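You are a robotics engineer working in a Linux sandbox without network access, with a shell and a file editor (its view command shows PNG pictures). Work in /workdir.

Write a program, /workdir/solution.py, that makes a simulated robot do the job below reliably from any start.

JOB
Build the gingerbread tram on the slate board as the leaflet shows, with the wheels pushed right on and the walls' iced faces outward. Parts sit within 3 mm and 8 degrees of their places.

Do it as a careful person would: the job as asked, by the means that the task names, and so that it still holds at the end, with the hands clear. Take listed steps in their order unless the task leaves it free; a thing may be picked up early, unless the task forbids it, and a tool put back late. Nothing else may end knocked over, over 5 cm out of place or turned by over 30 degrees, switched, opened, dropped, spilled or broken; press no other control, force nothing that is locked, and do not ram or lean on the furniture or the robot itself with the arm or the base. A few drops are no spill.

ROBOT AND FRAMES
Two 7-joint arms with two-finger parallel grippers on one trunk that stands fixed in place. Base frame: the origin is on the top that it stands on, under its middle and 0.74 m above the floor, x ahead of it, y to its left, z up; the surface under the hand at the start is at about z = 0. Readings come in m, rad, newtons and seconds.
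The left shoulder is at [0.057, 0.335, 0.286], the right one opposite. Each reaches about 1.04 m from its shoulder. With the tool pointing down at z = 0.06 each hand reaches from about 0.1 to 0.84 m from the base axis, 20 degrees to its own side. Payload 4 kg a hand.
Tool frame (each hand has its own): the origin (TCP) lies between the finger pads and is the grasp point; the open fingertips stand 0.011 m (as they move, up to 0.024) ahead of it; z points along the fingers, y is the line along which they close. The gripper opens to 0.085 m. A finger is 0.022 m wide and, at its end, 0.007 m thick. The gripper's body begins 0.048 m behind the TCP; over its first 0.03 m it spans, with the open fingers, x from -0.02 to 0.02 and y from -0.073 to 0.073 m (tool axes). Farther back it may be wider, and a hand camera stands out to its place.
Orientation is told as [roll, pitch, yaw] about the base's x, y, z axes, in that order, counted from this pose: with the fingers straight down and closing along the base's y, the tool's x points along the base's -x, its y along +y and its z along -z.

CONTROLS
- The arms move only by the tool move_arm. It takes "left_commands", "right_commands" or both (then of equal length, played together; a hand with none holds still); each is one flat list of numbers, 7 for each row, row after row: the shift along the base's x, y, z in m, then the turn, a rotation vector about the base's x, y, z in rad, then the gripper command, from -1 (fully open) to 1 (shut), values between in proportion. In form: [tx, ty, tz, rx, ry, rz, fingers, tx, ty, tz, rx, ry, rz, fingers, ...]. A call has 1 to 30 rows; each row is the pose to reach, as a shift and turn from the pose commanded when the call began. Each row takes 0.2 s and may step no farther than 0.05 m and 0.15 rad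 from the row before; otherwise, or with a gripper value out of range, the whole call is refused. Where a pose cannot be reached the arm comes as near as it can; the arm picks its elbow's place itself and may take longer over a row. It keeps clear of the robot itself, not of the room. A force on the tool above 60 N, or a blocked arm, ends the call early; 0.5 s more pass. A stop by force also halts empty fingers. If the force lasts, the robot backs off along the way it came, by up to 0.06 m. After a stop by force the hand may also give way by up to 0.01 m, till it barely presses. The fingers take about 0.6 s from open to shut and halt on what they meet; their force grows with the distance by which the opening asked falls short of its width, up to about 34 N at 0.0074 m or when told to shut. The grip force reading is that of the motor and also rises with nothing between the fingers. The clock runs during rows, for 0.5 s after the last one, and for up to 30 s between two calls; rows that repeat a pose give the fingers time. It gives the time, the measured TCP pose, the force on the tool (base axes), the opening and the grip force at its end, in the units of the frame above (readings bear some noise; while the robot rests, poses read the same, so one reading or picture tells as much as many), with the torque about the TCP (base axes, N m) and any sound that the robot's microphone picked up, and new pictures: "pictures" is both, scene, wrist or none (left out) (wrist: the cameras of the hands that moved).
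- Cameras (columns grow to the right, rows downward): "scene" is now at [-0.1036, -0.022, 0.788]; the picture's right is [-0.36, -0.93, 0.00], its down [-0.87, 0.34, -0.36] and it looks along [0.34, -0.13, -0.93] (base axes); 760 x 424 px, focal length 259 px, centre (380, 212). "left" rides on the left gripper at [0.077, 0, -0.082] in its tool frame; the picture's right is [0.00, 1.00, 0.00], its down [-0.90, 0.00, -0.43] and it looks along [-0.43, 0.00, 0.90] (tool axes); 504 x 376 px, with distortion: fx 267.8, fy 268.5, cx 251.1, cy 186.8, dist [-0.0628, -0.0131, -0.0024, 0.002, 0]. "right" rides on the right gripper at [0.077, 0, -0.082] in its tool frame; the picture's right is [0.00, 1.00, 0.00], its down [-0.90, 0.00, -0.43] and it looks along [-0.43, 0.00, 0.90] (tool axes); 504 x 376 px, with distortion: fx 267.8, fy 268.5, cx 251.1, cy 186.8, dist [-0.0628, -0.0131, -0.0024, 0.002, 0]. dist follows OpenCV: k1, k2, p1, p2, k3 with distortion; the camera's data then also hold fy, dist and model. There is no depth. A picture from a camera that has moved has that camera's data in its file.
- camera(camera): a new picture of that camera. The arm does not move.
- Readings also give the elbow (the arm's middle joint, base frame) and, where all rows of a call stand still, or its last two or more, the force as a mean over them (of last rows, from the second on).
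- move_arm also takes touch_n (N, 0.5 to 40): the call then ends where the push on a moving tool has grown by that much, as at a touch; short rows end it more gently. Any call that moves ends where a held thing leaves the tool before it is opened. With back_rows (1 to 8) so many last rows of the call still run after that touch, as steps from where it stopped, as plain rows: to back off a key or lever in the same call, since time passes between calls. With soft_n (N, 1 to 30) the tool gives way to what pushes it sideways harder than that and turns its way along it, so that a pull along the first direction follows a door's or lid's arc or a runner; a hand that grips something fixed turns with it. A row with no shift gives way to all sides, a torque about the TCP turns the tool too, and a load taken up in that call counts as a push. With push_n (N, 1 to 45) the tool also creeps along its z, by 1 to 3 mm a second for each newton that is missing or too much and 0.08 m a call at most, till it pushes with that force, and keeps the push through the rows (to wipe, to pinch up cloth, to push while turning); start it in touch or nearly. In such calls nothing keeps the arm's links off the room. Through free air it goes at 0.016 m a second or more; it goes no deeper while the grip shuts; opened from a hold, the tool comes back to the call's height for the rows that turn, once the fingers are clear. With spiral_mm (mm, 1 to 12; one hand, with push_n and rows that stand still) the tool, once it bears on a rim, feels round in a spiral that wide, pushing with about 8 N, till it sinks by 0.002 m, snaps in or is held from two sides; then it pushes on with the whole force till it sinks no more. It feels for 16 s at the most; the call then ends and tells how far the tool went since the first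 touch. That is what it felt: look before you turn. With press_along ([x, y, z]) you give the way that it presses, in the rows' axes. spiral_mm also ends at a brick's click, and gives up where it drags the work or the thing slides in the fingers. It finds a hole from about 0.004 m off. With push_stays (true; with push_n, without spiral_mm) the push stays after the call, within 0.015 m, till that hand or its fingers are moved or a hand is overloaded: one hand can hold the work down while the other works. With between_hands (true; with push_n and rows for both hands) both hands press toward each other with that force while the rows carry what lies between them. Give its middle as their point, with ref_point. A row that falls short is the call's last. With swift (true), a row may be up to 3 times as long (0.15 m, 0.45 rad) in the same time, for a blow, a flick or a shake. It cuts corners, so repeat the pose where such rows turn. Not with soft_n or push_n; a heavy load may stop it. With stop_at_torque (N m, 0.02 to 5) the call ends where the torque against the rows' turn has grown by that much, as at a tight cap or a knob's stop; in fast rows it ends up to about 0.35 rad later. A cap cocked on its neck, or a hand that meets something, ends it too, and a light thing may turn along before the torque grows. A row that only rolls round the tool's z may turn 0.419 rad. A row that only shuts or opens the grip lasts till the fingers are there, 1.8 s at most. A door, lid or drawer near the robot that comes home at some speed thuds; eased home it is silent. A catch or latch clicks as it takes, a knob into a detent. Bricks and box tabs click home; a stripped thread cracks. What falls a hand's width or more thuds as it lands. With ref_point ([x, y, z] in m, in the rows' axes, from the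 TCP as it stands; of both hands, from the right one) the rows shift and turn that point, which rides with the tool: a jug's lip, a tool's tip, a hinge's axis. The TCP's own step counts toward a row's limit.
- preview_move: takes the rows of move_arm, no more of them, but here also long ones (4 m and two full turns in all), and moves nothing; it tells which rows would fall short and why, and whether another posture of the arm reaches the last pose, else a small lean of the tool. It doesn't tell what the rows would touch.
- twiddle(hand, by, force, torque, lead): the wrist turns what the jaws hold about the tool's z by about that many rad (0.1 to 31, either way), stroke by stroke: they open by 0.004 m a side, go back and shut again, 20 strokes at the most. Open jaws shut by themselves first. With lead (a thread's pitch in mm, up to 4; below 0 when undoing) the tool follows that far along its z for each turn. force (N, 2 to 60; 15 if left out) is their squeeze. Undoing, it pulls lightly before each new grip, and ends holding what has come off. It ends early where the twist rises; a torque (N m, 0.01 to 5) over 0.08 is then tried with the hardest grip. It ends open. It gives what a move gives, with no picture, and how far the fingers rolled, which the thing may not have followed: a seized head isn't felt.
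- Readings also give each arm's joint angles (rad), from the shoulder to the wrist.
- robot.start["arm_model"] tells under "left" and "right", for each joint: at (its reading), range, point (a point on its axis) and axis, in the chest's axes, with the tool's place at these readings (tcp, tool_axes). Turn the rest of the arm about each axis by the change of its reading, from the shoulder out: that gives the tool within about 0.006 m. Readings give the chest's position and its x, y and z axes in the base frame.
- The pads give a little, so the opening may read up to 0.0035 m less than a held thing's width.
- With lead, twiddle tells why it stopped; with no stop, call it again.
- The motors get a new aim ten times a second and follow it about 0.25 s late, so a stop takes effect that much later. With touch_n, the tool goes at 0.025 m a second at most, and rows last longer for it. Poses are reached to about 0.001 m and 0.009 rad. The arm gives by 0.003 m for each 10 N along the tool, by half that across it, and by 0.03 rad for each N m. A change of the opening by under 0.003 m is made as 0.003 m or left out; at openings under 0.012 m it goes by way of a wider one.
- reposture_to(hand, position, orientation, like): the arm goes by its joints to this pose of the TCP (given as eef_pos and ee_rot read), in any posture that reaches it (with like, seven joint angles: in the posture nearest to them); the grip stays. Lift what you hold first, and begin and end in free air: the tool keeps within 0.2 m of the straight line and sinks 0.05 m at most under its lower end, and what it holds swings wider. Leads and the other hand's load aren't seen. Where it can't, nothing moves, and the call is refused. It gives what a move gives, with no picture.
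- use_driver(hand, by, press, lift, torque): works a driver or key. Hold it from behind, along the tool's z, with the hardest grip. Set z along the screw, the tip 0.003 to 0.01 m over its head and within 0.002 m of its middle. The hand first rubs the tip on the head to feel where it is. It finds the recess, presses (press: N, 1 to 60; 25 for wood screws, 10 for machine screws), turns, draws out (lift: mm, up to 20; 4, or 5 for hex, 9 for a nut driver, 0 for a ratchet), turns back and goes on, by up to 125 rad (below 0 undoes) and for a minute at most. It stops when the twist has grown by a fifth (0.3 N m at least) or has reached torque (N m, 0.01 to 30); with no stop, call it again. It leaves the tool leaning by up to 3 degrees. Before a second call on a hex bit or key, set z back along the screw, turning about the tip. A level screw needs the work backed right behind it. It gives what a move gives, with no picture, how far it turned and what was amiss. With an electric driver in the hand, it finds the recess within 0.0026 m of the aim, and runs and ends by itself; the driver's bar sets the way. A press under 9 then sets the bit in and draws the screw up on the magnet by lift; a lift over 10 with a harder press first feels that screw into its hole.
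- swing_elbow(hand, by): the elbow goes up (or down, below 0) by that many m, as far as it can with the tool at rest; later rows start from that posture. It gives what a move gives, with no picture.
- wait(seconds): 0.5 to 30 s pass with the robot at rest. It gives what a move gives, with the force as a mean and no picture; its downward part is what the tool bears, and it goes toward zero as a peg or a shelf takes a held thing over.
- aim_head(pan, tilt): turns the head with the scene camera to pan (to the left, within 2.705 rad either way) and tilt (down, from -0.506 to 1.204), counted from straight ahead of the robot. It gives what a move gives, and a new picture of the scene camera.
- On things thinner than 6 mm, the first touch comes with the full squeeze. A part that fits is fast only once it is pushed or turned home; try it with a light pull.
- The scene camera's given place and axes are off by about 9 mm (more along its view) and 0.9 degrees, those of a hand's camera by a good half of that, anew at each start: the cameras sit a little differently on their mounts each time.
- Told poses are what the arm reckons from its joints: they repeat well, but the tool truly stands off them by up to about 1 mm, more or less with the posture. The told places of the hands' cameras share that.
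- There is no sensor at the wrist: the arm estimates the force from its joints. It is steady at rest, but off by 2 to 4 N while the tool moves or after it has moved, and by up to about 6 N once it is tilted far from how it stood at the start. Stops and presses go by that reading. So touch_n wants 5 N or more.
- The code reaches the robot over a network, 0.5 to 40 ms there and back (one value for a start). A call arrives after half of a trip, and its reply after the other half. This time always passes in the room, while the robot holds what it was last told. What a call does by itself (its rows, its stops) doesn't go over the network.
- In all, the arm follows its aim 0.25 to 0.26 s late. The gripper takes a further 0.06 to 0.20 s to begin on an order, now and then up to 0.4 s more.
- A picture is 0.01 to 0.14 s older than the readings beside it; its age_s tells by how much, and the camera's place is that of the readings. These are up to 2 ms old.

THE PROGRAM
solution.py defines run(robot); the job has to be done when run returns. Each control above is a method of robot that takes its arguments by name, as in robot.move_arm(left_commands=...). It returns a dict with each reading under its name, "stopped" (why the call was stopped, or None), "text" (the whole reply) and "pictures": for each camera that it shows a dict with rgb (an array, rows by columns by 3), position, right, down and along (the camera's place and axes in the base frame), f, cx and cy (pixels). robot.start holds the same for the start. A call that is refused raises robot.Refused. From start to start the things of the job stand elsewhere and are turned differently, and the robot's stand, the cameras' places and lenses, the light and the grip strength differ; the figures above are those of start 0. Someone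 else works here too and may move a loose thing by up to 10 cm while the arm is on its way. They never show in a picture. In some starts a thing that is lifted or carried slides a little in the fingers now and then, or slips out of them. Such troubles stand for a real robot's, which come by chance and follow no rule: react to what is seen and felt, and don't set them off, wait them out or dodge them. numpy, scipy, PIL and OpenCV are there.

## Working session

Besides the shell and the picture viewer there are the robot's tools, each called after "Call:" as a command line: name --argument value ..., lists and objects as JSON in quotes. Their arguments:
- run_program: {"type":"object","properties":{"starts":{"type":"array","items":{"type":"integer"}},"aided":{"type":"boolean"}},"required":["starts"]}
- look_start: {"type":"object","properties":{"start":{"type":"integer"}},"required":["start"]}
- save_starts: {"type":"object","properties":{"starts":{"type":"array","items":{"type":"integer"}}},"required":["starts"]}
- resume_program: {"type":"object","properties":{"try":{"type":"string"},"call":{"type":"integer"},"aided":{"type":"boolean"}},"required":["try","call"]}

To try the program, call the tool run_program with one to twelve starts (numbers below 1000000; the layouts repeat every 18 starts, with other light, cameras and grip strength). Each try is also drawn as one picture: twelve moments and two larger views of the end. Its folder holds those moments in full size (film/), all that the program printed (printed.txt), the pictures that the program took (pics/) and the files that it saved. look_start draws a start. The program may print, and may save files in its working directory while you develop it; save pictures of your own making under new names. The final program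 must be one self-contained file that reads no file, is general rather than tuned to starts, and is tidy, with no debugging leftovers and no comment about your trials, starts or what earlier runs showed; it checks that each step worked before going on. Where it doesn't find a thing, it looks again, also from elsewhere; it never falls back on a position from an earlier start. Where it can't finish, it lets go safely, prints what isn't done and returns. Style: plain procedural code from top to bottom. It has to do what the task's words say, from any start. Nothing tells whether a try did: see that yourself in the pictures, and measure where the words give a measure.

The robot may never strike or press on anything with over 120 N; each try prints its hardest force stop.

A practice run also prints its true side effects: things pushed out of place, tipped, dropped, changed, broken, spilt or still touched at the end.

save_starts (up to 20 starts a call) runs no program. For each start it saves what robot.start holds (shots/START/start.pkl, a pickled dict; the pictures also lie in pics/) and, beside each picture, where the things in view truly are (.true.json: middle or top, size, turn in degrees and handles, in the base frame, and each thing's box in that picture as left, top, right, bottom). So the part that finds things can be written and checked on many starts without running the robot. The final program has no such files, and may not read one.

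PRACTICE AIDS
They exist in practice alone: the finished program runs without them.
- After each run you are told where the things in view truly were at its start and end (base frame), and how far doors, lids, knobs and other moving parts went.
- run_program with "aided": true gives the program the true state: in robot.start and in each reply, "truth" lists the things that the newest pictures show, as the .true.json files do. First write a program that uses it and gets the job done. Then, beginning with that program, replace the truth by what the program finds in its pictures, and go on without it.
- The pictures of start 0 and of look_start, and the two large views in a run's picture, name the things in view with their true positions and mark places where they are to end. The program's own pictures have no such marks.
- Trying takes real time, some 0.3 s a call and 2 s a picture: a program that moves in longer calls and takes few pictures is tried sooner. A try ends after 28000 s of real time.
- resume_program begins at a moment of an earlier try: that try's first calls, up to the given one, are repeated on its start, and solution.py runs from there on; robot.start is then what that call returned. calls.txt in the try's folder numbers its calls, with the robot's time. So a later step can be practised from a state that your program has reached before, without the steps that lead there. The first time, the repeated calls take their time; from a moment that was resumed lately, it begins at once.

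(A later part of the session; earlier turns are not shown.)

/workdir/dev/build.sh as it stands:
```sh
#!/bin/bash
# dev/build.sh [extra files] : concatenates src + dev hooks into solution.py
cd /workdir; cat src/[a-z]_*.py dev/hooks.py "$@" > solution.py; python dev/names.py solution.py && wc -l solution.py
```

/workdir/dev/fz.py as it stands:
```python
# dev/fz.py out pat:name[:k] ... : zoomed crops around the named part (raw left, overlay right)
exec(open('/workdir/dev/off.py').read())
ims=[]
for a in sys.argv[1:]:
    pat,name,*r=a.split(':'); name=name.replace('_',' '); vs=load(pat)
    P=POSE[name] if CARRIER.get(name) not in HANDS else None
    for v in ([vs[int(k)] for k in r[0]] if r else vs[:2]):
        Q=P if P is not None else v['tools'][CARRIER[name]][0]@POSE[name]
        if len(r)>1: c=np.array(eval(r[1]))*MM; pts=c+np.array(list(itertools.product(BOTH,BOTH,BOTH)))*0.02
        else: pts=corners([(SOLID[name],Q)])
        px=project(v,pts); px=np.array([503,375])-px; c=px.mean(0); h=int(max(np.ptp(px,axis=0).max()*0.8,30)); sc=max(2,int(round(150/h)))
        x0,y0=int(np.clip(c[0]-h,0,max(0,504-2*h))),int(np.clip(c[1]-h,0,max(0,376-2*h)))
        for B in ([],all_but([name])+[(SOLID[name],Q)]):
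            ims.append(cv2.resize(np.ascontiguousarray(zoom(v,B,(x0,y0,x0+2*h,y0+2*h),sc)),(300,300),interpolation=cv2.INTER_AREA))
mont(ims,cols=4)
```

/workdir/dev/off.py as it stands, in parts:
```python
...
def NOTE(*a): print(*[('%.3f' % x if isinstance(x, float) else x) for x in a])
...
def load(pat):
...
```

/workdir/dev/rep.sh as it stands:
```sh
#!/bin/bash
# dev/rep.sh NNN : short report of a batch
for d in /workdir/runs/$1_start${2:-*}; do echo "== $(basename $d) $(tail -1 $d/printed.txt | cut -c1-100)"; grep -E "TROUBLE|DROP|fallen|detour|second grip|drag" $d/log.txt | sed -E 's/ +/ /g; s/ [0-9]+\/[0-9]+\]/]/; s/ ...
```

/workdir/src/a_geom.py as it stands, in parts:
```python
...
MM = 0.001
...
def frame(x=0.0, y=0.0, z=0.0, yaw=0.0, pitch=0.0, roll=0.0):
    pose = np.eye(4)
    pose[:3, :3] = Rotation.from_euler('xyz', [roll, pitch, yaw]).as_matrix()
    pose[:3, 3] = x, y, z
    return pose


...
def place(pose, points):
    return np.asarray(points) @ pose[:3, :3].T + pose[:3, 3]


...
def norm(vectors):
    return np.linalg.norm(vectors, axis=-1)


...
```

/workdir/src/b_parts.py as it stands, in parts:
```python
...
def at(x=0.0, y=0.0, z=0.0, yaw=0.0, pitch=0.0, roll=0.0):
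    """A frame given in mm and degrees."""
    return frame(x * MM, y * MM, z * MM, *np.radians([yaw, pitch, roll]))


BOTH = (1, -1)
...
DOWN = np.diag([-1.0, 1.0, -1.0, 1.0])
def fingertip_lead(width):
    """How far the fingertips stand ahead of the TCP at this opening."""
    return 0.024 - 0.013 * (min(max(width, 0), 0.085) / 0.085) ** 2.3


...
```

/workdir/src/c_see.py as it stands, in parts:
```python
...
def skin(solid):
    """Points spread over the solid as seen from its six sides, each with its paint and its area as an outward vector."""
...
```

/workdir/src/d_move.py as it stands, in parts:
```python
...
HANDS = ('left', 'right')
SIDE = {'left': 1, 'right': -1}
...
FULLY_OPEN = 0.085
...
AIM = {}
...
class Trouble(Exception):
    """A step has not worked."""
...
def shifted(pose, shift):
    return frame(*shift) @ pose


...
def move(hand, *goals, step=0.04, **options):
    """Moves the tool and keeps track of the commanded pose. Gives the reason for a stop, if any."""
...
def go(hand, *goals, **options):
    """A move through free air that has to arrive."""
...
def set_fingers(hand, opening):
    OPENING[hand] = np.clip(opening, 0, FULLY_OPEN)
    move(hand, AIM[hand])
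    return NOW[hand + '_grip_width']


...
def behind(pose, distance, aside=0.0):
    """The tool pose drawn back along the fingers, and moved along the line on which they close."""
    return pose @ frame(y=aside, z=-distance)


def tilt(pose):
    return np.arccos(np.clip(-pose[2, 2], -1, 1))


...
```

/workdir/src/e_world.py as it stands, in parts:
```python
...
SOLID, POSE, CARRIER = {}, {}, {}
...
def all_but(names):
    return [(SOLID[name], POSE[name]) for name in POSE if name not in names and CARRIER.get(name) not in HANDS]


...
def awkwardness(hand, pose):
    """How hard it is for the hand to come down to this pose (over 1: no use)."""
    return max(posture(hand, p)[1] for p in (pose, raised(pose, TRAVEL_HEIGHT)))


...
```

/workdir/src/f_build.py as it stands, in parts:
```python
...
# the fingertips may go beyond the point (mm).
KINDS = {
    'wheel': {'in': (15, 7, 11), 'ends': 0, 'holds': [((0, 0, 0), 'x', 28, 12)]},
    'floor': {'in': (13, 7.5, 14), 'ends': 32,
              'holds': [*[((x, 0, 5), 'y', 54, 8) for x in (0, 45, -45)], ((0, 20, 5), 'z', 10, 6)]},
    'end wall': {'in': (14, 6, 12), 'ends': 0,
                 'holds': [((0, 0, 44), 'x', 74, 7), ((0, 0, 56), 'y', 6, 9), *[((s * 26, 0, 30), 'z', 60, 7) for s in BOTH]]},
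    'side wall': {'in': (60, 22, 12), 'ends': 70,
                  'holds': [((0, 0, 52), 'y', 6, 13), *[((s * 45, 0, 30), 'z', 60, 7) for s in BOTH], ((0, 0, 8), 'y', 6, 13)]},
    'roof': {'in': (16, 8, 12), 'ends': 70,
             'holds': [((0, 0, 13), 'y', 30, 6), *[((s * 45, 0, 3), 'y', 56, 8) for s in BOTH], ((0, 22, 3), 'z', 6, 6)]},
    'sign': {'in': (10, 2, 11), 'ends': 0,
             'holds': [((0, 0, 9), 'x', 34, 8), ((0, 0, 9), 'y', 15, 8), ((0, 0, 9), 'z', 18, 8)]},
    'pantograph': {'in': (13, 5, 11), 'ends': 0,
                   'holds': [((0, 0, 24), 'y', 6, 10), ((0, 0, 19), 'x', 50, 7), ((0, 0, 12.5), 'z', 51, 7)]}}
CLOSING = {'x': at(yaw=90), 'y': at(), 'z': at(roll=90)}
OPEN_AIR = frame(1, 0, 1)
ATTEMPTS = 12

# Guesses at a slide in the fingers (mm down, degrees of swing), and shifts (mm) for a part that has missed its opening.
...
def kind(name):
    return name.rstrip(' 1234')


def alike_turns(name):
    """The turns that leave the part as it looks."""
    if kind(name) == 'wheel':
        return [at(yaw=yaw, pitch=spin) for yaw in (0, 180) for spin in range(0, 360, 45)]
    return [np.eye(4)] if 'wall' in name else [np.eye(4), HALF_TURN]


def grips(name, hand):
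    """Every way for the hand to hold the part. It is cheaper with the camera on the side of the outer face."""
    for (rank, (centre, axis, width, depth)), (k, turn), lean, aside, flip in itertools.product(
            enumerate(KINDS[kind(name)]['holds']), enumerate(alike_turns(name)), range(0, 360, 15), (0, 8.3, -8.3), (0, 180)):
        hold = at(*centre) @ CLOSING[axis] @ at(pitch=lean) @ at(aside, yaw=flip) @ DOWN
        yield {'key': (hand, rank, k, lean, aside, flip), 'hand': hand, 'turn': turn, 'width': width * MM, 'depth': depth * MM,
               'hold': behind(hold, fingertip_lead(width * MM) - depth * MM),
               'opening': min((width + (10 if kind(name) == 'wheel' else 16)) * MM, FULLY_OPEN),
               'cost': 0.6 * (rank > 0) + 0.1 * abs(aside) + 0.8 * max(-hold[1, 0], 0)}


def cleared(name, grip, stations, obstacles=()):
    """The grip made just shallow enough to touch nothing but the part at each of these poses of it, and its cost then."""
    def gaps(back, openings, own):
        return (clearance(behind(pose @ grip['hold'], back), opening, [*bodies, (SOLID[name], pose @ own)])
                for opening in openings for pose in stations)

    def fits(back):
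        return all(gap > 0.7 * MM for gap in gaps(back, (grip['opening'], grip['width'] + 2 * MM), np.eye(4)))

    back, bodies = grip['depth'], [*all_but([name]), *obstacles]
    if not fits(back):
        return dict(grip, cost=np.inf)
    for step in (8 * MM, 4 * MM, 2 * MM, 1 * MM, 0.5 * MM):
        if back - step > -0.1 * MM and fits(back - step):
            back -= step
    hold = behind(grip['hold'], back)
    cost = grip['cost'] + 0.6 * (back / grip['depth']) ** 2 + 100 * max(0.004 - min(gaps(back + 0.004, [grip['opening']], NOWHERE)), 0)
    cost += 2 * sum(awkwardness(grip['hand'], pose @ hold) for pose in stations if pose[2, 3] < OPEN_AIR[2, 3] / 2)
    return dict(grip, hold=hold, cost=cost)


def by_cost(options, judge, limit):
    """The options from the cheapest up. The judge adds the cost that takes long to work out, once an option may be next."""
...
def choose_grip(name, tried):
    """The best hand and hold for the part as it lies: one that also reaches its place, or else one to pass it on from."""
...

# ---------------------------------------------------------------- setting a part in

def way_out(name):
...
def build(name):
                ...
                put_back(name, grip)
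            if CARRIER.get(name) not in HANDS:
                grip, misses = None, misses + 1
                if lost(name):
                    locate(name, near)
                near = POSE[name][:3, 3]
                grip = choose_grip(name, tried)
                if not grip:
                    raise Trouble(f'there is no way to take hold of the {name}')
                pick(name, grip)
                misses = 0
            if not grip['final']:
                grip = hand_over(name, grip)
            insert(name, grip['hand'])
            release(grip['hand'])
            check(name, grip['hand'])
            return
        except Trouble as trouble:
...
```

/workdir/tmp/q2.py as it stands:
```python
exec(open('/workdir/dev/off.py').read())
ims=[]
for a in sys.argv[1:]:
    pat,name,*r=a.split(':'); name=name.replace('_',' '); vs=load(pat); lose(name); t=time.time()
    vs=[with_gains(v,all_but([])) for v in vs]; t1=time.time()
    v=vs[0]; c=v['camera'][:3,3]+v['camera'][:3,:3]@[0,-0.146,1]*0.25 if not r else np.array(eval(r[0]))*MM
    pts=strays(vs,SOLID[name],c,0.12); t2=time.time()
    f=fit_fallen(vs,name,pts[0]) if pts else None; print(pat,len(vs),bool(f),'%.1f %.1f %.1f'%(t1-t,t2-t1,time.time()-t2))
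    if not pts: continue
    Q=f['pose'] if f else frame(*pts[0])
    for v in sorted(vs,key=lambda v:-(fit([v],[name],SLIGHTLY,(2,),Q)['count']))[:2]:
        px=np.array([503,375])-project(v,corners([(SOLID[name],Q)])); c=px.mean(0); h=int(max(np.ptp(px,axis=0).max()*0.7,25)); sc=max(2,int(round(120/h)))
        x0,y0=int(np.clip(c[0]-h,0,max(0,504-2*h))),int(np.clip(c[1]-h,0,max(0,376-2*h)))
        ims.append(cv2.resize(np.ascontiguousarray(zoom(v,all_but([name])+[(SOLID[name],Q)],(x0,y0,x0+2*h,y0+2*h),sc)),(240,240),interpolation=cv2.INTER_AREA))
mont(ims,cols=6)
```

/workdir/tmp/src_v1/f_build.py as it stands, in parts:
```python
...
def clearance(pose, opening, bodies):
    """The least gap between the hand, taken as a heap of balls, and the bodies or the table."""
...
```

Call:
run_program --starts '[10,13,17,1]'

```text
start 10: the program ran to its end; ended at 1172 s after 563 calls; force stops 0; side effects: none; picture: runs/035_start10/film.png
truly, at the start (base frame, m): slate board middle [0.39, -0.17, 0.03], turned -67.0 degrees; chocolate wheel middle [0.151, 0.072, 0.02], turned -89.0 degrees; chocolate wheel middle [0.201, 0.073, 0.02], turned -89.0 degrees; chocolate wheel middle [0.152, 0.002, 0.02], turned -89.0 degrees; chocolate wheel middle [0.202, 0.003, 0.02], turned -89.0 degrees; gingerbread end wall middle [0.414, 0.201, 0.053], turned -82.0 degrees; gingerbread end wall middle [0.432, 0.082, 0.053], turned -82.0 degrees; gingerbread side wall middle [0.47, -0.414, 0.036], turned -93.0 degrees; gingerbread side wall middle [0.521, -0.417, 0.036], turned -93.0 degrees; gingerbread roof middle [0.321, -0.387, 0.01], turned 178.0 degrees; marzipan sign middle [0.113, -0.26, 0.009], turned -36.0 degrees; marzipan sign middle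 [0.094, -0.044, 0.009], turned -57.0 degrees; chocolate pantograph middle [0.305, 0.213, 0.033], turned -99.0 degrees; biscuit holder middle [0.496, -0.416, 0.01], turned -93.0 degrees; biscuit holder middle [0.423, 0.142, 0.011], turned -82.0 degrees; leaflet middle [0.659, -0.162, 0.133], turned -89.0 degrees
truly, at the end (base frame, m): slate board middle [0.39, -0.17, 0.03], turned -68.0 degrees; chocolate wheel middle [0.359, -0.148, 0.03], turned -37.0 degrees; chocolate wheel middle [0.384, -0.207, 0.03], turned 112.0 degrees; gingerbread floor middle [0.389, -0.17, 0.058], turned -68.0 degrees; gingerbread end wall middle [0.362, -0.105, 0.087], turned -157.0 degrees; gingerbread end wall middle [0.416, -0.235, 0.087], turned 22.0 degrees; gingerbread side wall middle [0.436, -0.151, 0.042], turned -67.0 degrees; gingerbread side wall middle [0.521, -0.417, 0.036], turned -93.0 degrees; gingerbread roof middle [0.321, -0.387, 0.01], turned 178.0 degrees; marzipan sign middle [0.113, -0.26, 0.009], turned -36.0 degrees; marzipan sign middle [0.094, -0.044, 0.009], turned -57.0 degrees; chocolate pantograph middle [0.305, 0.213, 0.033], turned -99.0 degrees
No picture from there: no hand gets there
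Trying the wheel 1 again: the held thing left the tool (harness)
Trying the wheel 2 again: the held thing left the tool (harness)
Trying the wheel 4 again: the held thing left the tool (harness)
Trying the side wall 1 again: the held thing left the tool (harness)
Trying the side wall 1 again: there is no way to take hold of the side wall 1
Trying the side wall 1 again: there is no way to take hold of the side wall 1
Trying the side wall 1 again: there is no way to take hold of the side wall 1
Trying the side wall 1 again: there is no way to take hold of the side wall 1
Stopping: the side wall 1 could not be set in
Not done: side wall 1, side wall 2, roof, sign 1, sign 2, pantograph

start 13: the program ran to its end; ended at 1702 s after 868 calls; force stops 0; side effects: none; picture: runs/035_start13/film.png
truly, at the start (base frame, m): slate board middle [0.306, -0.071, 0.03], turned -82.0 degrees; chocolate wheel middle [0.253, 0.209, 0.02], turned -106.0 degrees; chocolate wheel middle [0.301, 0.195, 0.02], turned -106.0 degrees; chocolate wheel middle [0.234, 0.141, 0.02], turned -106.0 degrees; chocolate wheel middle [0.282, 0.128, 0.02], turned -106.0 degrees; gingerbread floor middle [0.306, -0.326, 0.012], turned 27.0 degrees; gingerbread end wall middle [0.476, 0.248, 0.053], turned -115.0 degrees; gingerbread end wall middle [0.426, 0.139, 0.053], turned -115.0 degrees; gingerbread side wall middle [0.478, -0.34, 0.036], turned -87.0 degrees; gingerbread side wall middle [0.53, -0.337, 0.036], turned -87.0 degrees; gingerbread roof middle [0.491, -0.126, 0.01], turned 90.0 degrees; marzipan sign middle [0.495, -0.002, 0.009], turned -174.0 degrees; chocolate pantograph middle [0.341, 0.296, 0.033], turned -62.0 degrees; biscuit holder middle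 [0.451, 0.193, 0.011], turned -115.0 degrees; biscuit holder middle [0.267, 0.168, 0.006], turned -106.0 degrees; biscuit holder middle [0.341, 0.296, 0.01], turned -62.0 degrees
truly, at the end (base frame, m): slate board middle [0.303, -0.071, 0.03], turned -81.0 degrees; gingerbread floor middle [0.303, -0.071, 0.058], turned 99.0 degrees; gingerbread end wall middle [0.292, -0.002, 0.087], turned -171.0 degrees; gingerbread end wall middle [0.315, -0.14, 0.087], turned 9.0 degrees; gingerbread side wall middle [0.281, -0.074, 0.086], turned -80.0 degrees; gingerbread side wall middle [0.326, -0.067, 0.086], turned 99.0 degrees; gingerbread roof middle [0.304, -0.071, 0.126], turned 99.0 degrees; marzipan sign middle [0.315, -0.139, 0.131], turned 9.0 degrees; marzipan sign middle [0.293, -0.001, 0.131], turned -171.0 degrees
Trying the wheel 4 again: the held thing left the tool (harness)
Trying the wheel 4 again: a pose was not reached
Trying the wheel 4 again: a pose was not reached
Trying the end wall 2 again: the held thing left the tool (harness)
Trying the side wall 1 again: stopped in row 8 (right hand): the held thing left the tool; the commanded pose is now the measured one
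Trying the sign 1 again: the held thing left the tool (harness)
Trying the pantograph again: the pantograph has slipped out of the fingers
Trying the pantograph again: there is no way to take hold of the pantograph
Trying the pantograph again: there is no way to take hold of the pantograph
Trying the pantograph again: there is no way to take hold of the pantograph
Trying the pantograph again: there is no way to take hold of the pantograph
Stopping: the pantograph could not be set in
Not done: pantograph

start 17: the program ran to its end; ended at 1428 s after 678 calls; force stops 0; side effects: none; picture: runs/035_start17/film.png
truly, at the start (base frame, m): slate board middle [0.387, 0.065, 0.03], turned -24.0 degrees; chocolate wheel middle [0.184, 0.305, 0.02], turned -99.0 degrees; chocolate wheel middle [0.234, 0.297, 0.02], turned -99.0 degrees; chocolate wheel middle [0.173, 0.236, 0.02], turned -99.0 degrees; chocolate wheel middle [0.222, 0.228, 0.02], turned -99.0 degrees; gingerbread floor middle [0.1, -0.133, 0.012], turned -147.0 degrees; gingerbread end wall middle [0.399, 0.368, 0.053], turned -71.0 degrees; gingerbread end wall middle [0.438, 0.254, 0.053], turned -71.0 degrees; gingerbread side wall middle [0.461, -0.251, 0.036], turned -105.0 degrees; gingerbread side wall middle [0.511, -0.265, 0.036], turned -105.0 degrees; gingerbread roof middle [0.367, -0.218, 0.01], turned -95.0 degrees; marzipan sign middle [0.177, 0.02, 0.009], turned 114.0 degrees; marzipan sign middle [0.543, -0.117, 0.009], turned -99.0 degrees; chocolate pantograph middle [0.411, 0.46, 0.033], turned -95.0 degrees; leaflet middle [0.679, -0.042, 0.133], turned -91.0 degrees; biscuit holder middle [0.418, 0.311, 0.011], turned -71.0 degrees
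truly, at the end (base frame, m): slate board middle [0.388, 0.065, 0.03], turned -24.0 degrees; chocolate wheel middle [0.351, 0.06, 0.03], turned 156.0 degrees; chocolate wheel middle [0.409, 0.034, 0.03], turned -24.0 degrees; gingerbread floor middle [0.388, 0.065, 0.058], turned 156.0 degrees; gingerbread end wall middle [0.324, 0.093, 0.087], turned -114.0 degrees; gingerbread end wall middle [0.452, 0.038, 0.087], turned 66.0 degrees; gingerbread side wall middle [0.379, 0.045, 0.086], turned -24.0 degrees; gingerbread side wall middle [0.397, 0.087, 0.086], turned 156.0 degrees; gingerbread roof middle [0.388, 0.065, 0.126], turned 157.0 degrees; marzipan sign middle [0.324, 0.093, 0.131], turned -114.0 degrees; marzipan sign middle [0.452, 0.038, 0.131], turned 66.0 degrees; chocolate pantograph middle [0.388, 0.065, 0.149], turned -24.0 degrees; biscuit holder middle [0.412, 0.46, 0.01], turned -95.0 degrees
Trying the wheel 2 again: the held thing left the tool (harness)
Trying the floor again: the held thing left the tool (harness)
Trying the end wall 1 again: the held thing left the tool (harness)
Trying the side wall 1 again: the held thing left the tool (harness)
The tram is built.

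start 1: the program ran to its end; ended at 602 s after 254 calls; force stops 0; side effects: none; picture: runs/035_start1/film.png
truly, at the start (base frame, m): slate board middle [0.379, 0.061, 0.03], turned -88.0 degrees; chocolate wheel middle [0.177, 0.246, 0.02], turned -103.0 degrees; chocolate wheel middle [0.226, 0.235, 0.02], turned -103.0 degrees; chocolate wheel middle [0.161, 0.178, 0.02], turned -103.0 degrees; chocolate wheel middle [0.21, 0.167, 0.02], turned -103.0 degrees; gingerbread floor middle [0.11, -0.084, 0.012], turned -80.0 degrees; gingerbread end wall middle [0.428, 0.363, 0.053], turned -104.0 degrees; gingerbread end wall middle [0.399, 0.246, 0.053], turned -104.0 degrees; gingerbread side wall middle [0.463, -0.245, 0.036], turned -77.0 degrees; gingerbread side wall middle [0.514, -0.233, 0.036], turned -77.0 degrees; gingerbread roof middle [0.31, -0.245, 0.01], turned -155.0 degrees; marzipan sign middle [0.277, -0.003, 0.009], turned -68.0 degrees; marzipan sign middle [0.197, 0.087, 0.009], turned -179.0 degrees; chocolate pantograph middle [0.232, 0.364, 0.033], turned -115.0 degrees; biscuit holder middle [0.488, -0.239, 0.01], turned -77.0 degrees; biscuit holder middle [0.414, 0.305, 0.011], turned -104.0 degrees
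truly, at the end (base frame, m): slate board middle [0.379, 0.061, 0.03], turned -88.0 degrees; chocolate wheel middle [0.358, 0.092, 0.031], turned 92.0 degrees; chocolate wheel middle [0.226, 0.235, 0.02], turned -103.0 degrees; chocolate wheel middle [0.36, 0.028, 0.03], turned -89.0 degrees; chocolate wheel middle [0.35, 0.063, 0.028], turned -32.0 degrees; gingerbread floor middle [0.11, -0.084, 0.012], turned -80.0 degrees; gingerbread end wall middle [0.428, 0.363, 0.053], turned -104.0 degrees; gingerbread end wall middle [0.399, 0.246, 0.053], turned -104.0 degrees; gingerbread side wall middle [0.463, -0.245, 0.036], turned -77.0 degrees; gingerbread side wall middle [0.514, -0.233, 0.036], turned -77.0 degrees; gingerbread roof middle [0.31, -0.245, 0.01], turned -155.0 degrees; marzipan sign middle [0.277, -0.003, 0.009], turned -68.0 degrees; marzipan sign middle [0.197, 0.087, 0.009], turned -179.0 degrees; chocolate pantograph middle [0.232, 0.364, 0.033], turned -115.0 degrees; biscuit holder middle [0.232, 0.364, 0.01], turned -115.0 degrees
Trying the wheel 3 again: the held thing left the tool (harness)
Trying the wheel 3 again: there is no way to take hold of the wheel 3
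Trying the wheel 3 again: there is no way to take hold of the wheel 3
Trying the wheel 3 again: there is no way to take hold of the wheel 3
Trying the wheel 3 again: there is no way to take hold of the wheel 3
Stopping: the wheel 3 could not be set in
Not done: wheel 3, wheel 4, floor, end wall 1, end wall 2, side wall 1, side wall 2, roof, sign 1, sign 2, pantograph
```

```bash
cd /workdir && sed -i 's/| cut -c1-170/| sed -E "s\/ \\[\\(.*\/\/" | cut -c1-170/' dev/rep.sh; dev/rep.sh 035; ls runs/035_start13/*pantograph_fallen.pkl runs/035_start1/*fallen.pkl runs/035_start10/*side*fallen.pkl| tr '\n' ' '
```

```text
== 035_start1 Not done: wheel 3, wheel 4, floor, end wall 1, end wall 2, side wall 1, side wall 2, roof, sign 1, s
[141] DROP wheel 3 reposture_to [334.7 38.6 270.3] board [-21.64 43.87 270.34]
[141] TROUBLE wheel 3 the held thing left the tool (harness)
[171] fallen wheel 3 (0.59, 61) [350.18 62.98 27.64] up [ 0.72 0.05 -0.7 ]
[171] TROUBLE wheel 3 there is no way to take hold of the wheel 3
[199] fallen wheel 3 (0.68, 82) [351.37 64.77 28.95] up [-0.53 0.16 -0.83]
[199] TROUBLE wheel 3 there is no way to take hold of the wheel 3
[226] fallen wheel 3 (0.75, 78) [350.57 62.39 27.66] up [-0.73 -0.03 -0.69]
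[226] TROUBLE wheel 3 there is no way to take hold of the wheel 3
[252] fallen wheel 3 (0.81, 87) [350.46 62.21 27.23] up [-0.68 -0.02 -0.73]
[252] TROUBLE wheel 3 there is no way to take hold of the wheel 3
== 035_start10 Not done: side wall 1, side wall 2, roof, sign 1, sign 2, pantograph
[65] detour
[67] detour by rows
[75] detour
[77] detour by rows
[80] detour
[82] detour by rows
[84] detour
[86] detour by rows
[124] DROP wheel 1 move_arm [ 332.7 -159. 81.7] board [32.57 48.06 81.22]
[124] TROUBLE wheel 1 the held thing left the tool (harness)
[154] fallen wheel 1 (0.79, 115) [ 350.91 -177.02 27.42] up [-0.11 -0.02 0.99]
[206] DROP wheel 2 move_arm [ 359.5 -217.8 47.7] board [-32.81 46.23 47.29]
[206] TROUBLE wheel 2 the held thing left the tool (harness)
[272] DROP wheel 4 reposture_to [ 450.3 -193.9 269.7] board [-45.55 -46.61 269.86]
[272] TROUBLE wheel 4 the held thing left the tool (harness)
[299] fallen wheel 4 (0.92, 246) [ 507.56 -174.33 5.69] up [-0.03 1. -0.01]
[312] second grip ('left', 0, 2, 0, 8.3, 180) 0.995 1.059
[313] detour
[455] DROP side wall 1 move_arm [ 446. -146.3 234.3] board [ 0.81 -61.9 233.91]
[455] TROUBLE side wall 1 the held thing left the tool (harness)
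[483] fallen side wall 1 (0.86, 475) [ 437.09 -150.16 41.97] up [ 0. -0.39 0.92]
[483] TROUBLE side wall 1 there is no way to take hold of the side wall 1
[509] fallen side wall 1 (0.88, 479) [ 437.21 -150.31 41.8 ] up [ 0. -0.39 0.92]
[509] TROUBLE side wall 1 there is no way to take hold of the side wall 1
[535] fallen side wall 1 (0.88, 481) [ 436.98 -150.37 41.77] up [ 0. -0.39 0.92]
[535] TROUBLE side wall 1 there is no way to take hold of the side wall 1
[561] fallen side wall 1 (0.51, 245) [ 424.22 -155.79 24.36] up [ 0. -0.99 -0.12]
[561] TROUBLE side wall 1 there is no way to take hold of the side wall 1
== 035_start13 Not done: pantograph
[197] DROP wheel 4 move_arm [ 360.3 -116.6 235.8] board [-53.48 -47.87 235.92]
[197] TROUBLE wheel 4 the held thing left the tool (harness)
[226] fallen wheel 4 (0.81, 109) [ 351.79 -115.92 27.37] up [-0.87 0.01 0.49]
[263] TROUBLE wheel 4 a pose was not reached
[275] TROUBLE wheel 4 a pose was not reached
[399] DROP end wall 2 move_arm [ 229.2 -152.4 207.9] board [-69.55 85.05 207.74]
[399] TROUBLE end wall 2 the held thing left the tool (harness)
[422] fallen end wall 2 (0.84, 708) [ 217.68 -206.96 9.77] up [-0.21 -0.98 -0.01]
[435] second grip ('right', 1, 0, 345, 0, 0) 1.489 1.379
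[479] TROUBLE side wall 1 stopped in row 8 (right hand): the held thing left the tool; the commanded pose is now the measured one
[508] fallen side wall 1 (0.71, 457) [ 478.01 -340.17 34.97] up [ 0. -0.01 1. ]
[634] DROP sign 1 move_arm [276.1 -3.6 211.9] board [ 69.83 16.33 212.85]
[634] TROUBLE sign 1 the held thing left the tool (harness)
[659] fallen sign 1 (0.92, 221) [172.46 -21.68 7.42] up [ 0.02 1. -0. ]
[673] second grip ('right', 0, 0, 0, 0, 180) 0.162 1.044
[750] TROUBLE pantograph the pantograph has slipped out of the fingers
[780] fallen pantograph (0.76, 156) [342.55 -62.81 14.69] up [ 0. -1. 0.05]
[780] TROUBLE pantograph there is no way to take hold of the pantograph
[808] fallen pantograph (0.86, 219) [343.06 -62.41 16.67] up [-0.02 1. -0.06]
[808] TROUBLE pantograph there is no way to take hold of the pantograph
[836] fallen pantograph (0.77, 190) [342.78 -62.34 16.29] up [-0.05 -1. -0.03]
[836] TROUBLE pantograph there is no way to take hold of the pantograph
[838] detour
[866] fallen pantograph (0.81, 172) [342.7 -62.77 15.2 ] up [ 0.01 -1. -0.03]
[866] TROUBLE pantograph there is no way to take hold of the pantograph
== 035_start17 The tram is built.
[104] DROP wheel 2 reposture_to [298.4 73.5 270. ] board [ 85.51 29.06 269.82]
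[104] TROUBLE wheel 2 the held thing left the tool (harness)
[132] fallen wheel 2 (0.96, 342) [250.08 91.72 5.77] up [-0.01 1. 0.01]
[145] second grip ('left', 0, 2, 0, 8.3, 180) 0.952 1.074
[254] DROP floor move_arm [ 100.9 -133.1 38.2] board [182.5 296.96 39.38]
[254] TROUBLE floor the held thing left the tool (harness)
[273] fallen floor (0.91, 690) [ 101.05 -132.41 12.12] up [0.01 0. 1. ]
[330] DROP end wall 1 move_arm [290. 16.1 177.1] board [ 69.72 84.85 177.63]
[330] TROUBLE end wall 1 the held thing left the tool (harness)
[358] fallen end wall 1 (0.97, 762) [281.32 -4.03 44.67] up [0.47 0. 0.88]
[442] DROP side wall 1 move_arm [412.3 122.9 234. ] board [ 0.69 -61.96 233.61]
[442] TROUBLE side wall 1 the held thing left the tool (harness)
[471] fallen side wall 1 (1.0, 926) [412.11 124.76 44.37] up [-0. -0. 1.]
runs/035_start1/s171_wheel_3_fallen.pkl runs/035_start1/s199_wheel_3_fallen.pkl runs/035_start1/s226_wheel_3_fallen.pkl runs/035_start1/s252_wheel_3_fallen.pkl runs/035_start10/s483_side_wall_1_fallen.pkl runs/035_start10/s509_side_wall_1_fallen.pkl runs/035_start10/s535_side_wall_1_fallen.pkl runs/035_start10/s561_side_wall_1_fallen.pkl runs/035_start13/s780_pantograph_fallen.pkl runs/035_start13/s808_pantograph_fallen.pkl runs/035_start13/s836_pantograph_fallen.pkl runs/035_start13/s866_pantograph_fallen.pkl 
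```

```bash
cd /workdir && python dev/fz.py '035_start1/s252_wheel_3_fallen:wheel_3:12' '035_start10/s483_side_wall_1_fallen:side_wall_1:13' '035_start13/s808_pantograph_fallen:pantograph:0123'; python - <<'EOF'
import cv2,numpy as np
im=cv2.imread('/workdir/tmp/a.png'); t=[im[r*300:r*300+300,c*300:c*300+300] for r in range(4) for c in (1,3)]
cv2.imwrite('/workdir/tmp/a.png',np.vstack([np.hstack(t[:4]),np.hstack(t[4:])]))
EOF
```

```text
(no output)
```

View /workdir/tmp/a.png

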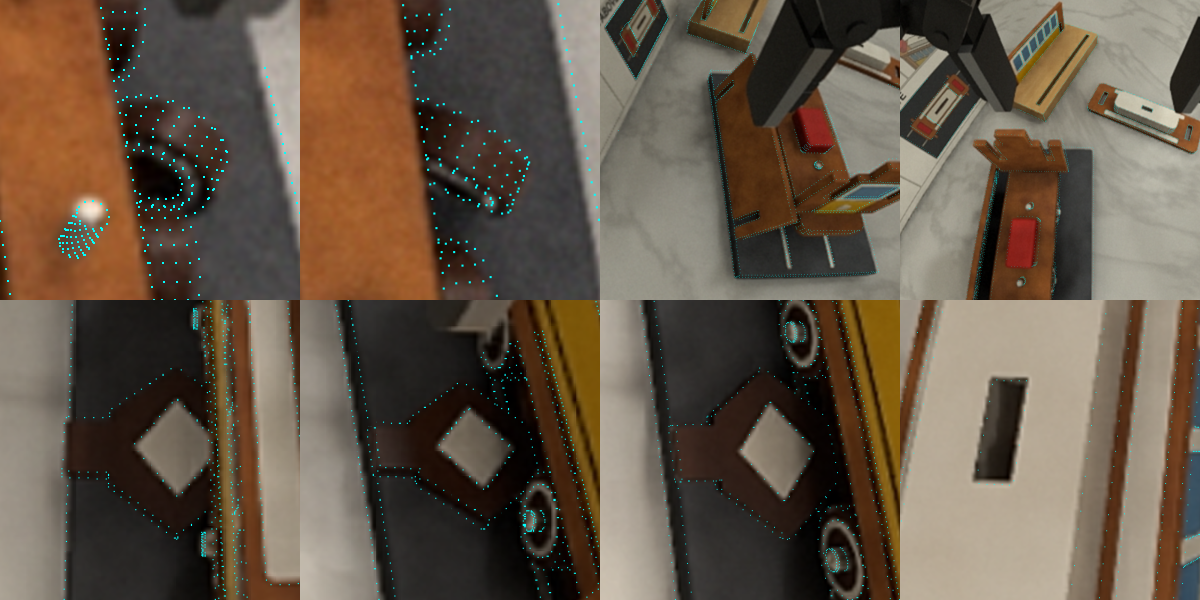

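```bash
cd /workdir && grep -E "^\[(24[0-9]|25[0-9]|26[0-9]|27[0-9]|28[0-9]) " runs/035_start13/log.txt | cut -c1-130 | grep -v "shows\|spot\|across" | head -30; grep -c short runs/035_start*/log.txt; grep -B2 "fallen side" runs/035_start10/log.txt | cut -c1-250 | tail -4
```

```text
[243 520/369] held wheel 4 [-0.58  0.43 -2.71  0.   18.91  0.88] 0.913 95 0.913 1
[245 522/371] place [306.09 -70.7   -0.05] [-0.01 -0.02  0.01 -0.59 -0.47 -0.36] 0.950 1274
[247 524/373] held wheel 4 [ 0.46  0.2  -0.25  0.02  4.94  0.69] 0.914 96 0.914 1
[247 524/374] place [306.1  -70.37  -0.01] [-0.02 -0.02  0.01 -0.4  -0.26 -0.19] 0.936 1729
[249 529/377] pushed [  0.11 -11.44   1.46] [7.5, 2.4, 1.2]
[250 529/378] held wheel 4 [-0.07 -0.34 -1.25  0.05 10.57  0.43] 0.848 89 0.848 1
[250 529/379] place [304.24 -70.58  -0.03] [-0.02 -0.01  0.01 -0.37 -0.27 -0.17] 0.923 1718
[250 529/379] caught wheel 4 [13.61 13.61] [2.63 2.63] 0.014
[252 532/381] held wheel 4 [ 0.25 -0.11 -0.4   0.04  0.89  0.37] 0.853 93 0.853 1
[252 532/382] place [304.24 -70.76  -0.06] [-0.02 -0.01  0.01 -0.36 -0.45 -0.31] 0.913 1659
[258 544/389] pushed [  0.41 -12.3    0.76] [-0.5, -0.7, 2.2]
[259 544/390] held wheel 4 [-0.13 -0.12  0.01  0.07 -1.69  0.66] 0.850 91 0.850 1
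[259 544/390] place [303.13 -70.71   0.03] [-0.02 -0.02  0.02 -0.46 -0.24 -0.24] 0.917 1691
[259 544/390] caught wheel 4 [13.39 13.39] [0.63 0.63] 0.007
[261 546/393] held wheel 4 [ 0.06  0.22 -0.2   0.01 -0.65  0.27] 0.844 92 0.844 1
[261 546/393] place [303.2  -70.92  -0.01] [-0.02 -0.01  0.01 -0.34 -0.43 -0.3 ] 0.922 1672
[262 548/395] short [-0.43 -0.86 -2.08 -0.19 11.76 -4.18]
[263 549/396] short [-0.63 -0.66 -2.18 -0.11 -1.39 -4.11]
[263 549/396] TROUBLE wheel 4 a pose was not reached
[269 555/401] SLID wheel 4 [  1.17   0.08  -2.53  -0.02 -18.01   0.03] 0.919 102 0.841 1
[271 557/403] place [302.9  -70.89   0.12] [-0.02 -0.02  0.01 -0.44 -0.2  -0.22] 0.947 1226
[273 559/406] held wheel 4 [-0.16 -0.36  0.37 -0.01  0.16  0.11] 0.867 91 0.867 1
[273 559/406] place [303.09 -70.49   0.04] [-0.01 -0.01  0.01 -0.32 -0.08 -0.12] 0.925 1647
[274 561/408] short [-1.25 -0.32 -2.92  2.69  6.6  -0.99]
[275 562/408] short [-1.25 -0.12 -2.92 -1.26  5.97 -1.92]
[275 562/408] TROUBLE wheel 4 a pose was not reached
[283 574/416] grip wheel 4 ('right', 0, 0, 0, 8.3, 180) 1.489 True [ 0.    8.3  10.99]
runs/035_start1/log.txt:0
runs/035_start10/log.txt:4
runs/035_start13/log.txt:4
runs/035_start17/log.txt:0
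--
[548 1130/850] stray [ 429.07 -145.84   21.  ] 0.384
[561 1149/868] stray [ 429.07 -145.84   21.  ] 0.391
[561 1149/875] fallen side wall 1 (0.51, 245) [ 424.22 -155.79   24.36] up [ 0.   -0.99 -0.12] [(0.32, 3237), (0.33, 2948), (0.47, 4278), (0.33, 3664), (0.5, 3880), (0.57, 4257), (0.61, 4438), (0.11, 1739), (0.51, 4603), (0.47, 3596), (0.09, -36), (0
```

```bash
cd /workdir && python - <<'EOF'
def sub(path, old, new):
    s=open(path).read(); assert s.count(old)==1, (path, old, s.count(old)); open(path,'w').write(s.replace(old,new))
def between(path, a, b, new):
    s=open(path).read(); i=s.index(a); j=s.index(b,i); open(path,'w').write(s[:i]+new+s[j:])
f='src/f_build.py'
between(f, "KINDS = {", "CLOSING =", '''KINDS = {
    'wheel': {'in': (15, 7, 11), 'ends': 0, 'holds': [((0, 0, 0), 'x', 28, 7), ((0, 0, 8), 'y', 11, 10)]},
    'floor': {'in': (13, 7.5, 14), 'ends': 32,
              'holds': [*[((x, 0, 5), 'y', 54, 8) for x in (0, 45, -45)], ((0, 20, 5), 'z', 10, 6)]},
    'end wall': {'in': (14, 6, 12), 'ends': 0,
                 'holds': [((0, 0, 44), 'x', 74, 7), ((0, 0, 56), 'y', 6, 9), ((0, 0, 0), 'y', 6, 9),
                           *[((s * 26, 0, 30), 'z', 60, 7) for s in BOTH]]},
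    'side wall': {'in': (60, 22, 12), 'ends': 70,
                  'holds': [*[((x, 0, z), 'y', 6, 14) for z in (53, 7) for x in (0, 40, -40)],
                            *[((s * 45, 0, 30), 'z', 60, 7) for s in BOTH]]},
    'roof': {'in': (16, 8, 12), 'ends': 70,
             'holds': [((0, 0, 13), 'y', 30, 6), *[((s * 45, 0, 3), 'y', 56, 8) for s in BOTH], ((0, 22, 3), 'z', 6, 6)]},
    'sign': {'in': (10, 2, 11), 'ends': 0,
             'holds': [((0, 0, 9), 'x', 34, 8), ((0, 0, 9), 'y', 15, 8), ((0, 0, 9), 'z', 18, 8)]},
    'pantograph': {'in': (13, 5, 11), 'ends': 0,
                   'holds': [((0, 0, 24), 'y', 6, 10), ((0, 0, 19), 'x', 50, 7), ((0, 0, 12.5), 'z', 51, 7),
                             ((0, 0, -6), 'x', 16, 4), ((0, 0, -5), 'y', 6, 12)]}}
''')
between(f, "def grips(", "def cleared(", '''def grips(name, hand):
    """Every way for the hand to hold the part. It is cheaper with the camera on the side of the outer face."""
    for (rank, (centre, axis, width, depth)), (k, turn), lean, aside, flip in itertools.product(
            enumerate(KINDS[kind(name)]['holds']), enumerate(alike_turns(name)), range(0, 360, 15), (0, 8.3, -8.3), (0, 180)):
        hold = at(*centre) @ CLOSING[axis] @ at(pitch=lean) @ at(aside, yaw=flip) @ DOWN
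        hold = behind(hold, fingertip_lead(width * MM) - depth * MM)
        for play in (16, 9):
            yield {'key': (hand, rank, k, lean, aside, flip), 'hand': hand, 'turn': turn, 'hold': hold, 'width': width * MM,
                   'depth': depth * MM, 'opening': min((width + play) * MM, FULLY_OPEN),
                   'cost': 0.6 * (rank > 0) + 0.1 * abs(aside) + 0.3 * (play < 16) + 0.8 * max(-hold[1, 0], 0)}


''')
sub(f, '''# ---------------------------------------------------------------- setting a part in
''', '''def drag_clear(name):
    """Presses on a fallen part with the shut fingers and draws it away from whatever hems it in."""
    def judge(option):
        poses = [option['pose'], shifted(option['pose'], way / 2), shifted(option['pose'], way), behind(option['pose'], 0.03)]
        if min(clearance(pose, 0, others) for pose in poses) < 1.5 * MM or clearance(poses[0], 0, part) < -3 * MM:
            return dict(option, cost=np.inf)
        return dict(option, cost=option['cost'] + 2 * awkwardness(option['hand'], option['pose']))

    others, part = all_but([name]), [(SOLID[name], POSE[name])]
    points, _, areas = skin(SOLID[name])
    points, facing_up = place(POSE[name], points), areas @ POSE[name][2, :3] / norm(areas) > 0.3
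    middle = points.mean(0)
    walls = np.vstack([place(pose, solid['edges'][:, 0]) for solid, pose in others])
    away = middle - walls[walls[:, 2] > points[:, 2].min() + 4 * MM]
    heading = np.arctan2(*np.sum(away[:, 1::-1] / norm(away)[:, None] ** 4, 0))
    way = 0.035 * frame(yaw=heading)[:3, 0]
    options = [{'hand': hand, 'pose': frame(*point, heading) @ at(pitch=lean) @ at(yaw=spin) @ behind(DOWN, fingertip_lead(0)),
                'cost': lean / 40 + 30 * norm((point - middle)[:2]) - 30 * (point - middle)[2] + 0.5 * abs(point[1] - SIDE[hand] * 0.3)}
               for hand, point, lean, spin in itertools.product(HANDS, points[facing_up], (0, 20, 40), range(0, 360, 90))]
    best = next(by_cost(options, judge, 6), None)
    if best is None:
        raise Trouble(f'there is no way to get at the {name}')
    hand, pose = best['hand'], best['pose']
    NOTE('drag', name, hand, best['cost'], (place(pose, [0, 0, 0.024]) - middle) / MM, way / MM, tilt(pose))
    travel(hand, behind(pose, 0.1), pose, shifted(pose, way))
    set_fingers(hand, 0)
    go(hand, behind(pose, 0.012))
    move(hand, behind(pose, -4 * MM), step=0.001, touch_n=6)
    move(hand, shifted(AIM[hand], way), step=0.003, touch_n=15)
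    move(hand, behind(AIM[hand], 0.05), step=0.01)


# ---------------------------------------------------------------- setting a part in
''')
sub(f, '''                    raise Trouble(f'there is no way to take hold of the {name}')
''', '''                    drag_clear(name)
                    raise Trouble(f'the {name} was hemmed in')
''')
EOF
dev/build.sh; cat > tmp/g2.py <<'EOF'
exec(open('/workdir/dev/off.py').read())
def travel(*a): raise Trouble('planned')
for a in sys.argv[1:]:
    pat,name=a.split(':'); name=name.replace('_',' '); load(pat); t=time.time()
    g=choose_grip(name,[]); print(pat,bool(g),'%.0f s'%(time.time()-t)); t=time.time()
    try: drag_clear(name)
    except Trouble as e: print(e,'%.0f s'%(time.time()-t))
EOF
python tmp/g2.py 035_start1/s252_wheel_3_fallen:wheel_3 035_start10/s483_side_wall_1_fallen:side_wall_1 035_start13/s808_pantograph_fallen:pantograph; python tmp/q2.py 035_start10/s561_side_wall_1_close:side_wall_1 035_start10/s535_side_wall_1_close:side_wall_1| cut -c1-300
```

```text
unused: []
1709 solution.py
035_start1/s252_wheel_3_fallen False 18 s
drag wheel 3 left -0.238 [ 1.35  1.13 13.94] [-33.01 -11.65  -0.  ] 0.000
planned 1 s
grip side wall 1 ('right', 0, 0, 0, 0, 180) 1.562 True [ 0.    0.   70.47]
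035_start10/s483_side_wall_1_fallen True 2 s
drag side wall 1 right -0.443 [-6.56 -2.77 24.63] [32.39 13.27  0.  ] 0.000
planned 1 s
grip pantograph ('right', 3, 1, 255, -8.3, 0) 4.678 False [ -0.   -19.32 -19.77]
035_start13/s808_pantograph_fallen True 3 s
drag pantograph right 0.722 [-0.27  2.01  3.14] [34.91  2.51  0.  ] 0.349
planned 9 s
stray [ 430.14 -145.17   21.  ] 0.391
fallen side wall 1 (0.89, 474) [ 437.29 -150.35   41.79] up [ 0.   -0.39  0.92] [(0.61, 4524), (0.51, 4062), (0.44, 4192), (0.55, 1960), (0.41, 3304), (0.49, 3675), (0.83, 5344), (0.24, 2852), (0.55, 4083), (0.57, 4181), (0.3, 1308), (0.89, 5713), (0.34, 1605)]
035_start10/s561_side_wall_1_close 5 True 4.2 0.4 7.2
stray [ 428.18 -143.54   21.  ] 0.386
fallen side wall 1 (0.85, 441) [ 436.97 -150.33   41.78] up [-0.   -0.39 -0.92] [(0.5, 4350), (0.59, 4356), (0.46, 3973), (0.43, 3593), (0.57, 4219), (0.65, 4925), (0.39, 3409), (0.44, 3622), (0.54, 3839), (0.26, 2989), (0.33, 1556), (0.85, 5405), (0.29, 1281)]
  shows side wall 1 0.942
035_start10/s535_side_wall_1_close 5 True 4.4 0.3 7.3
```

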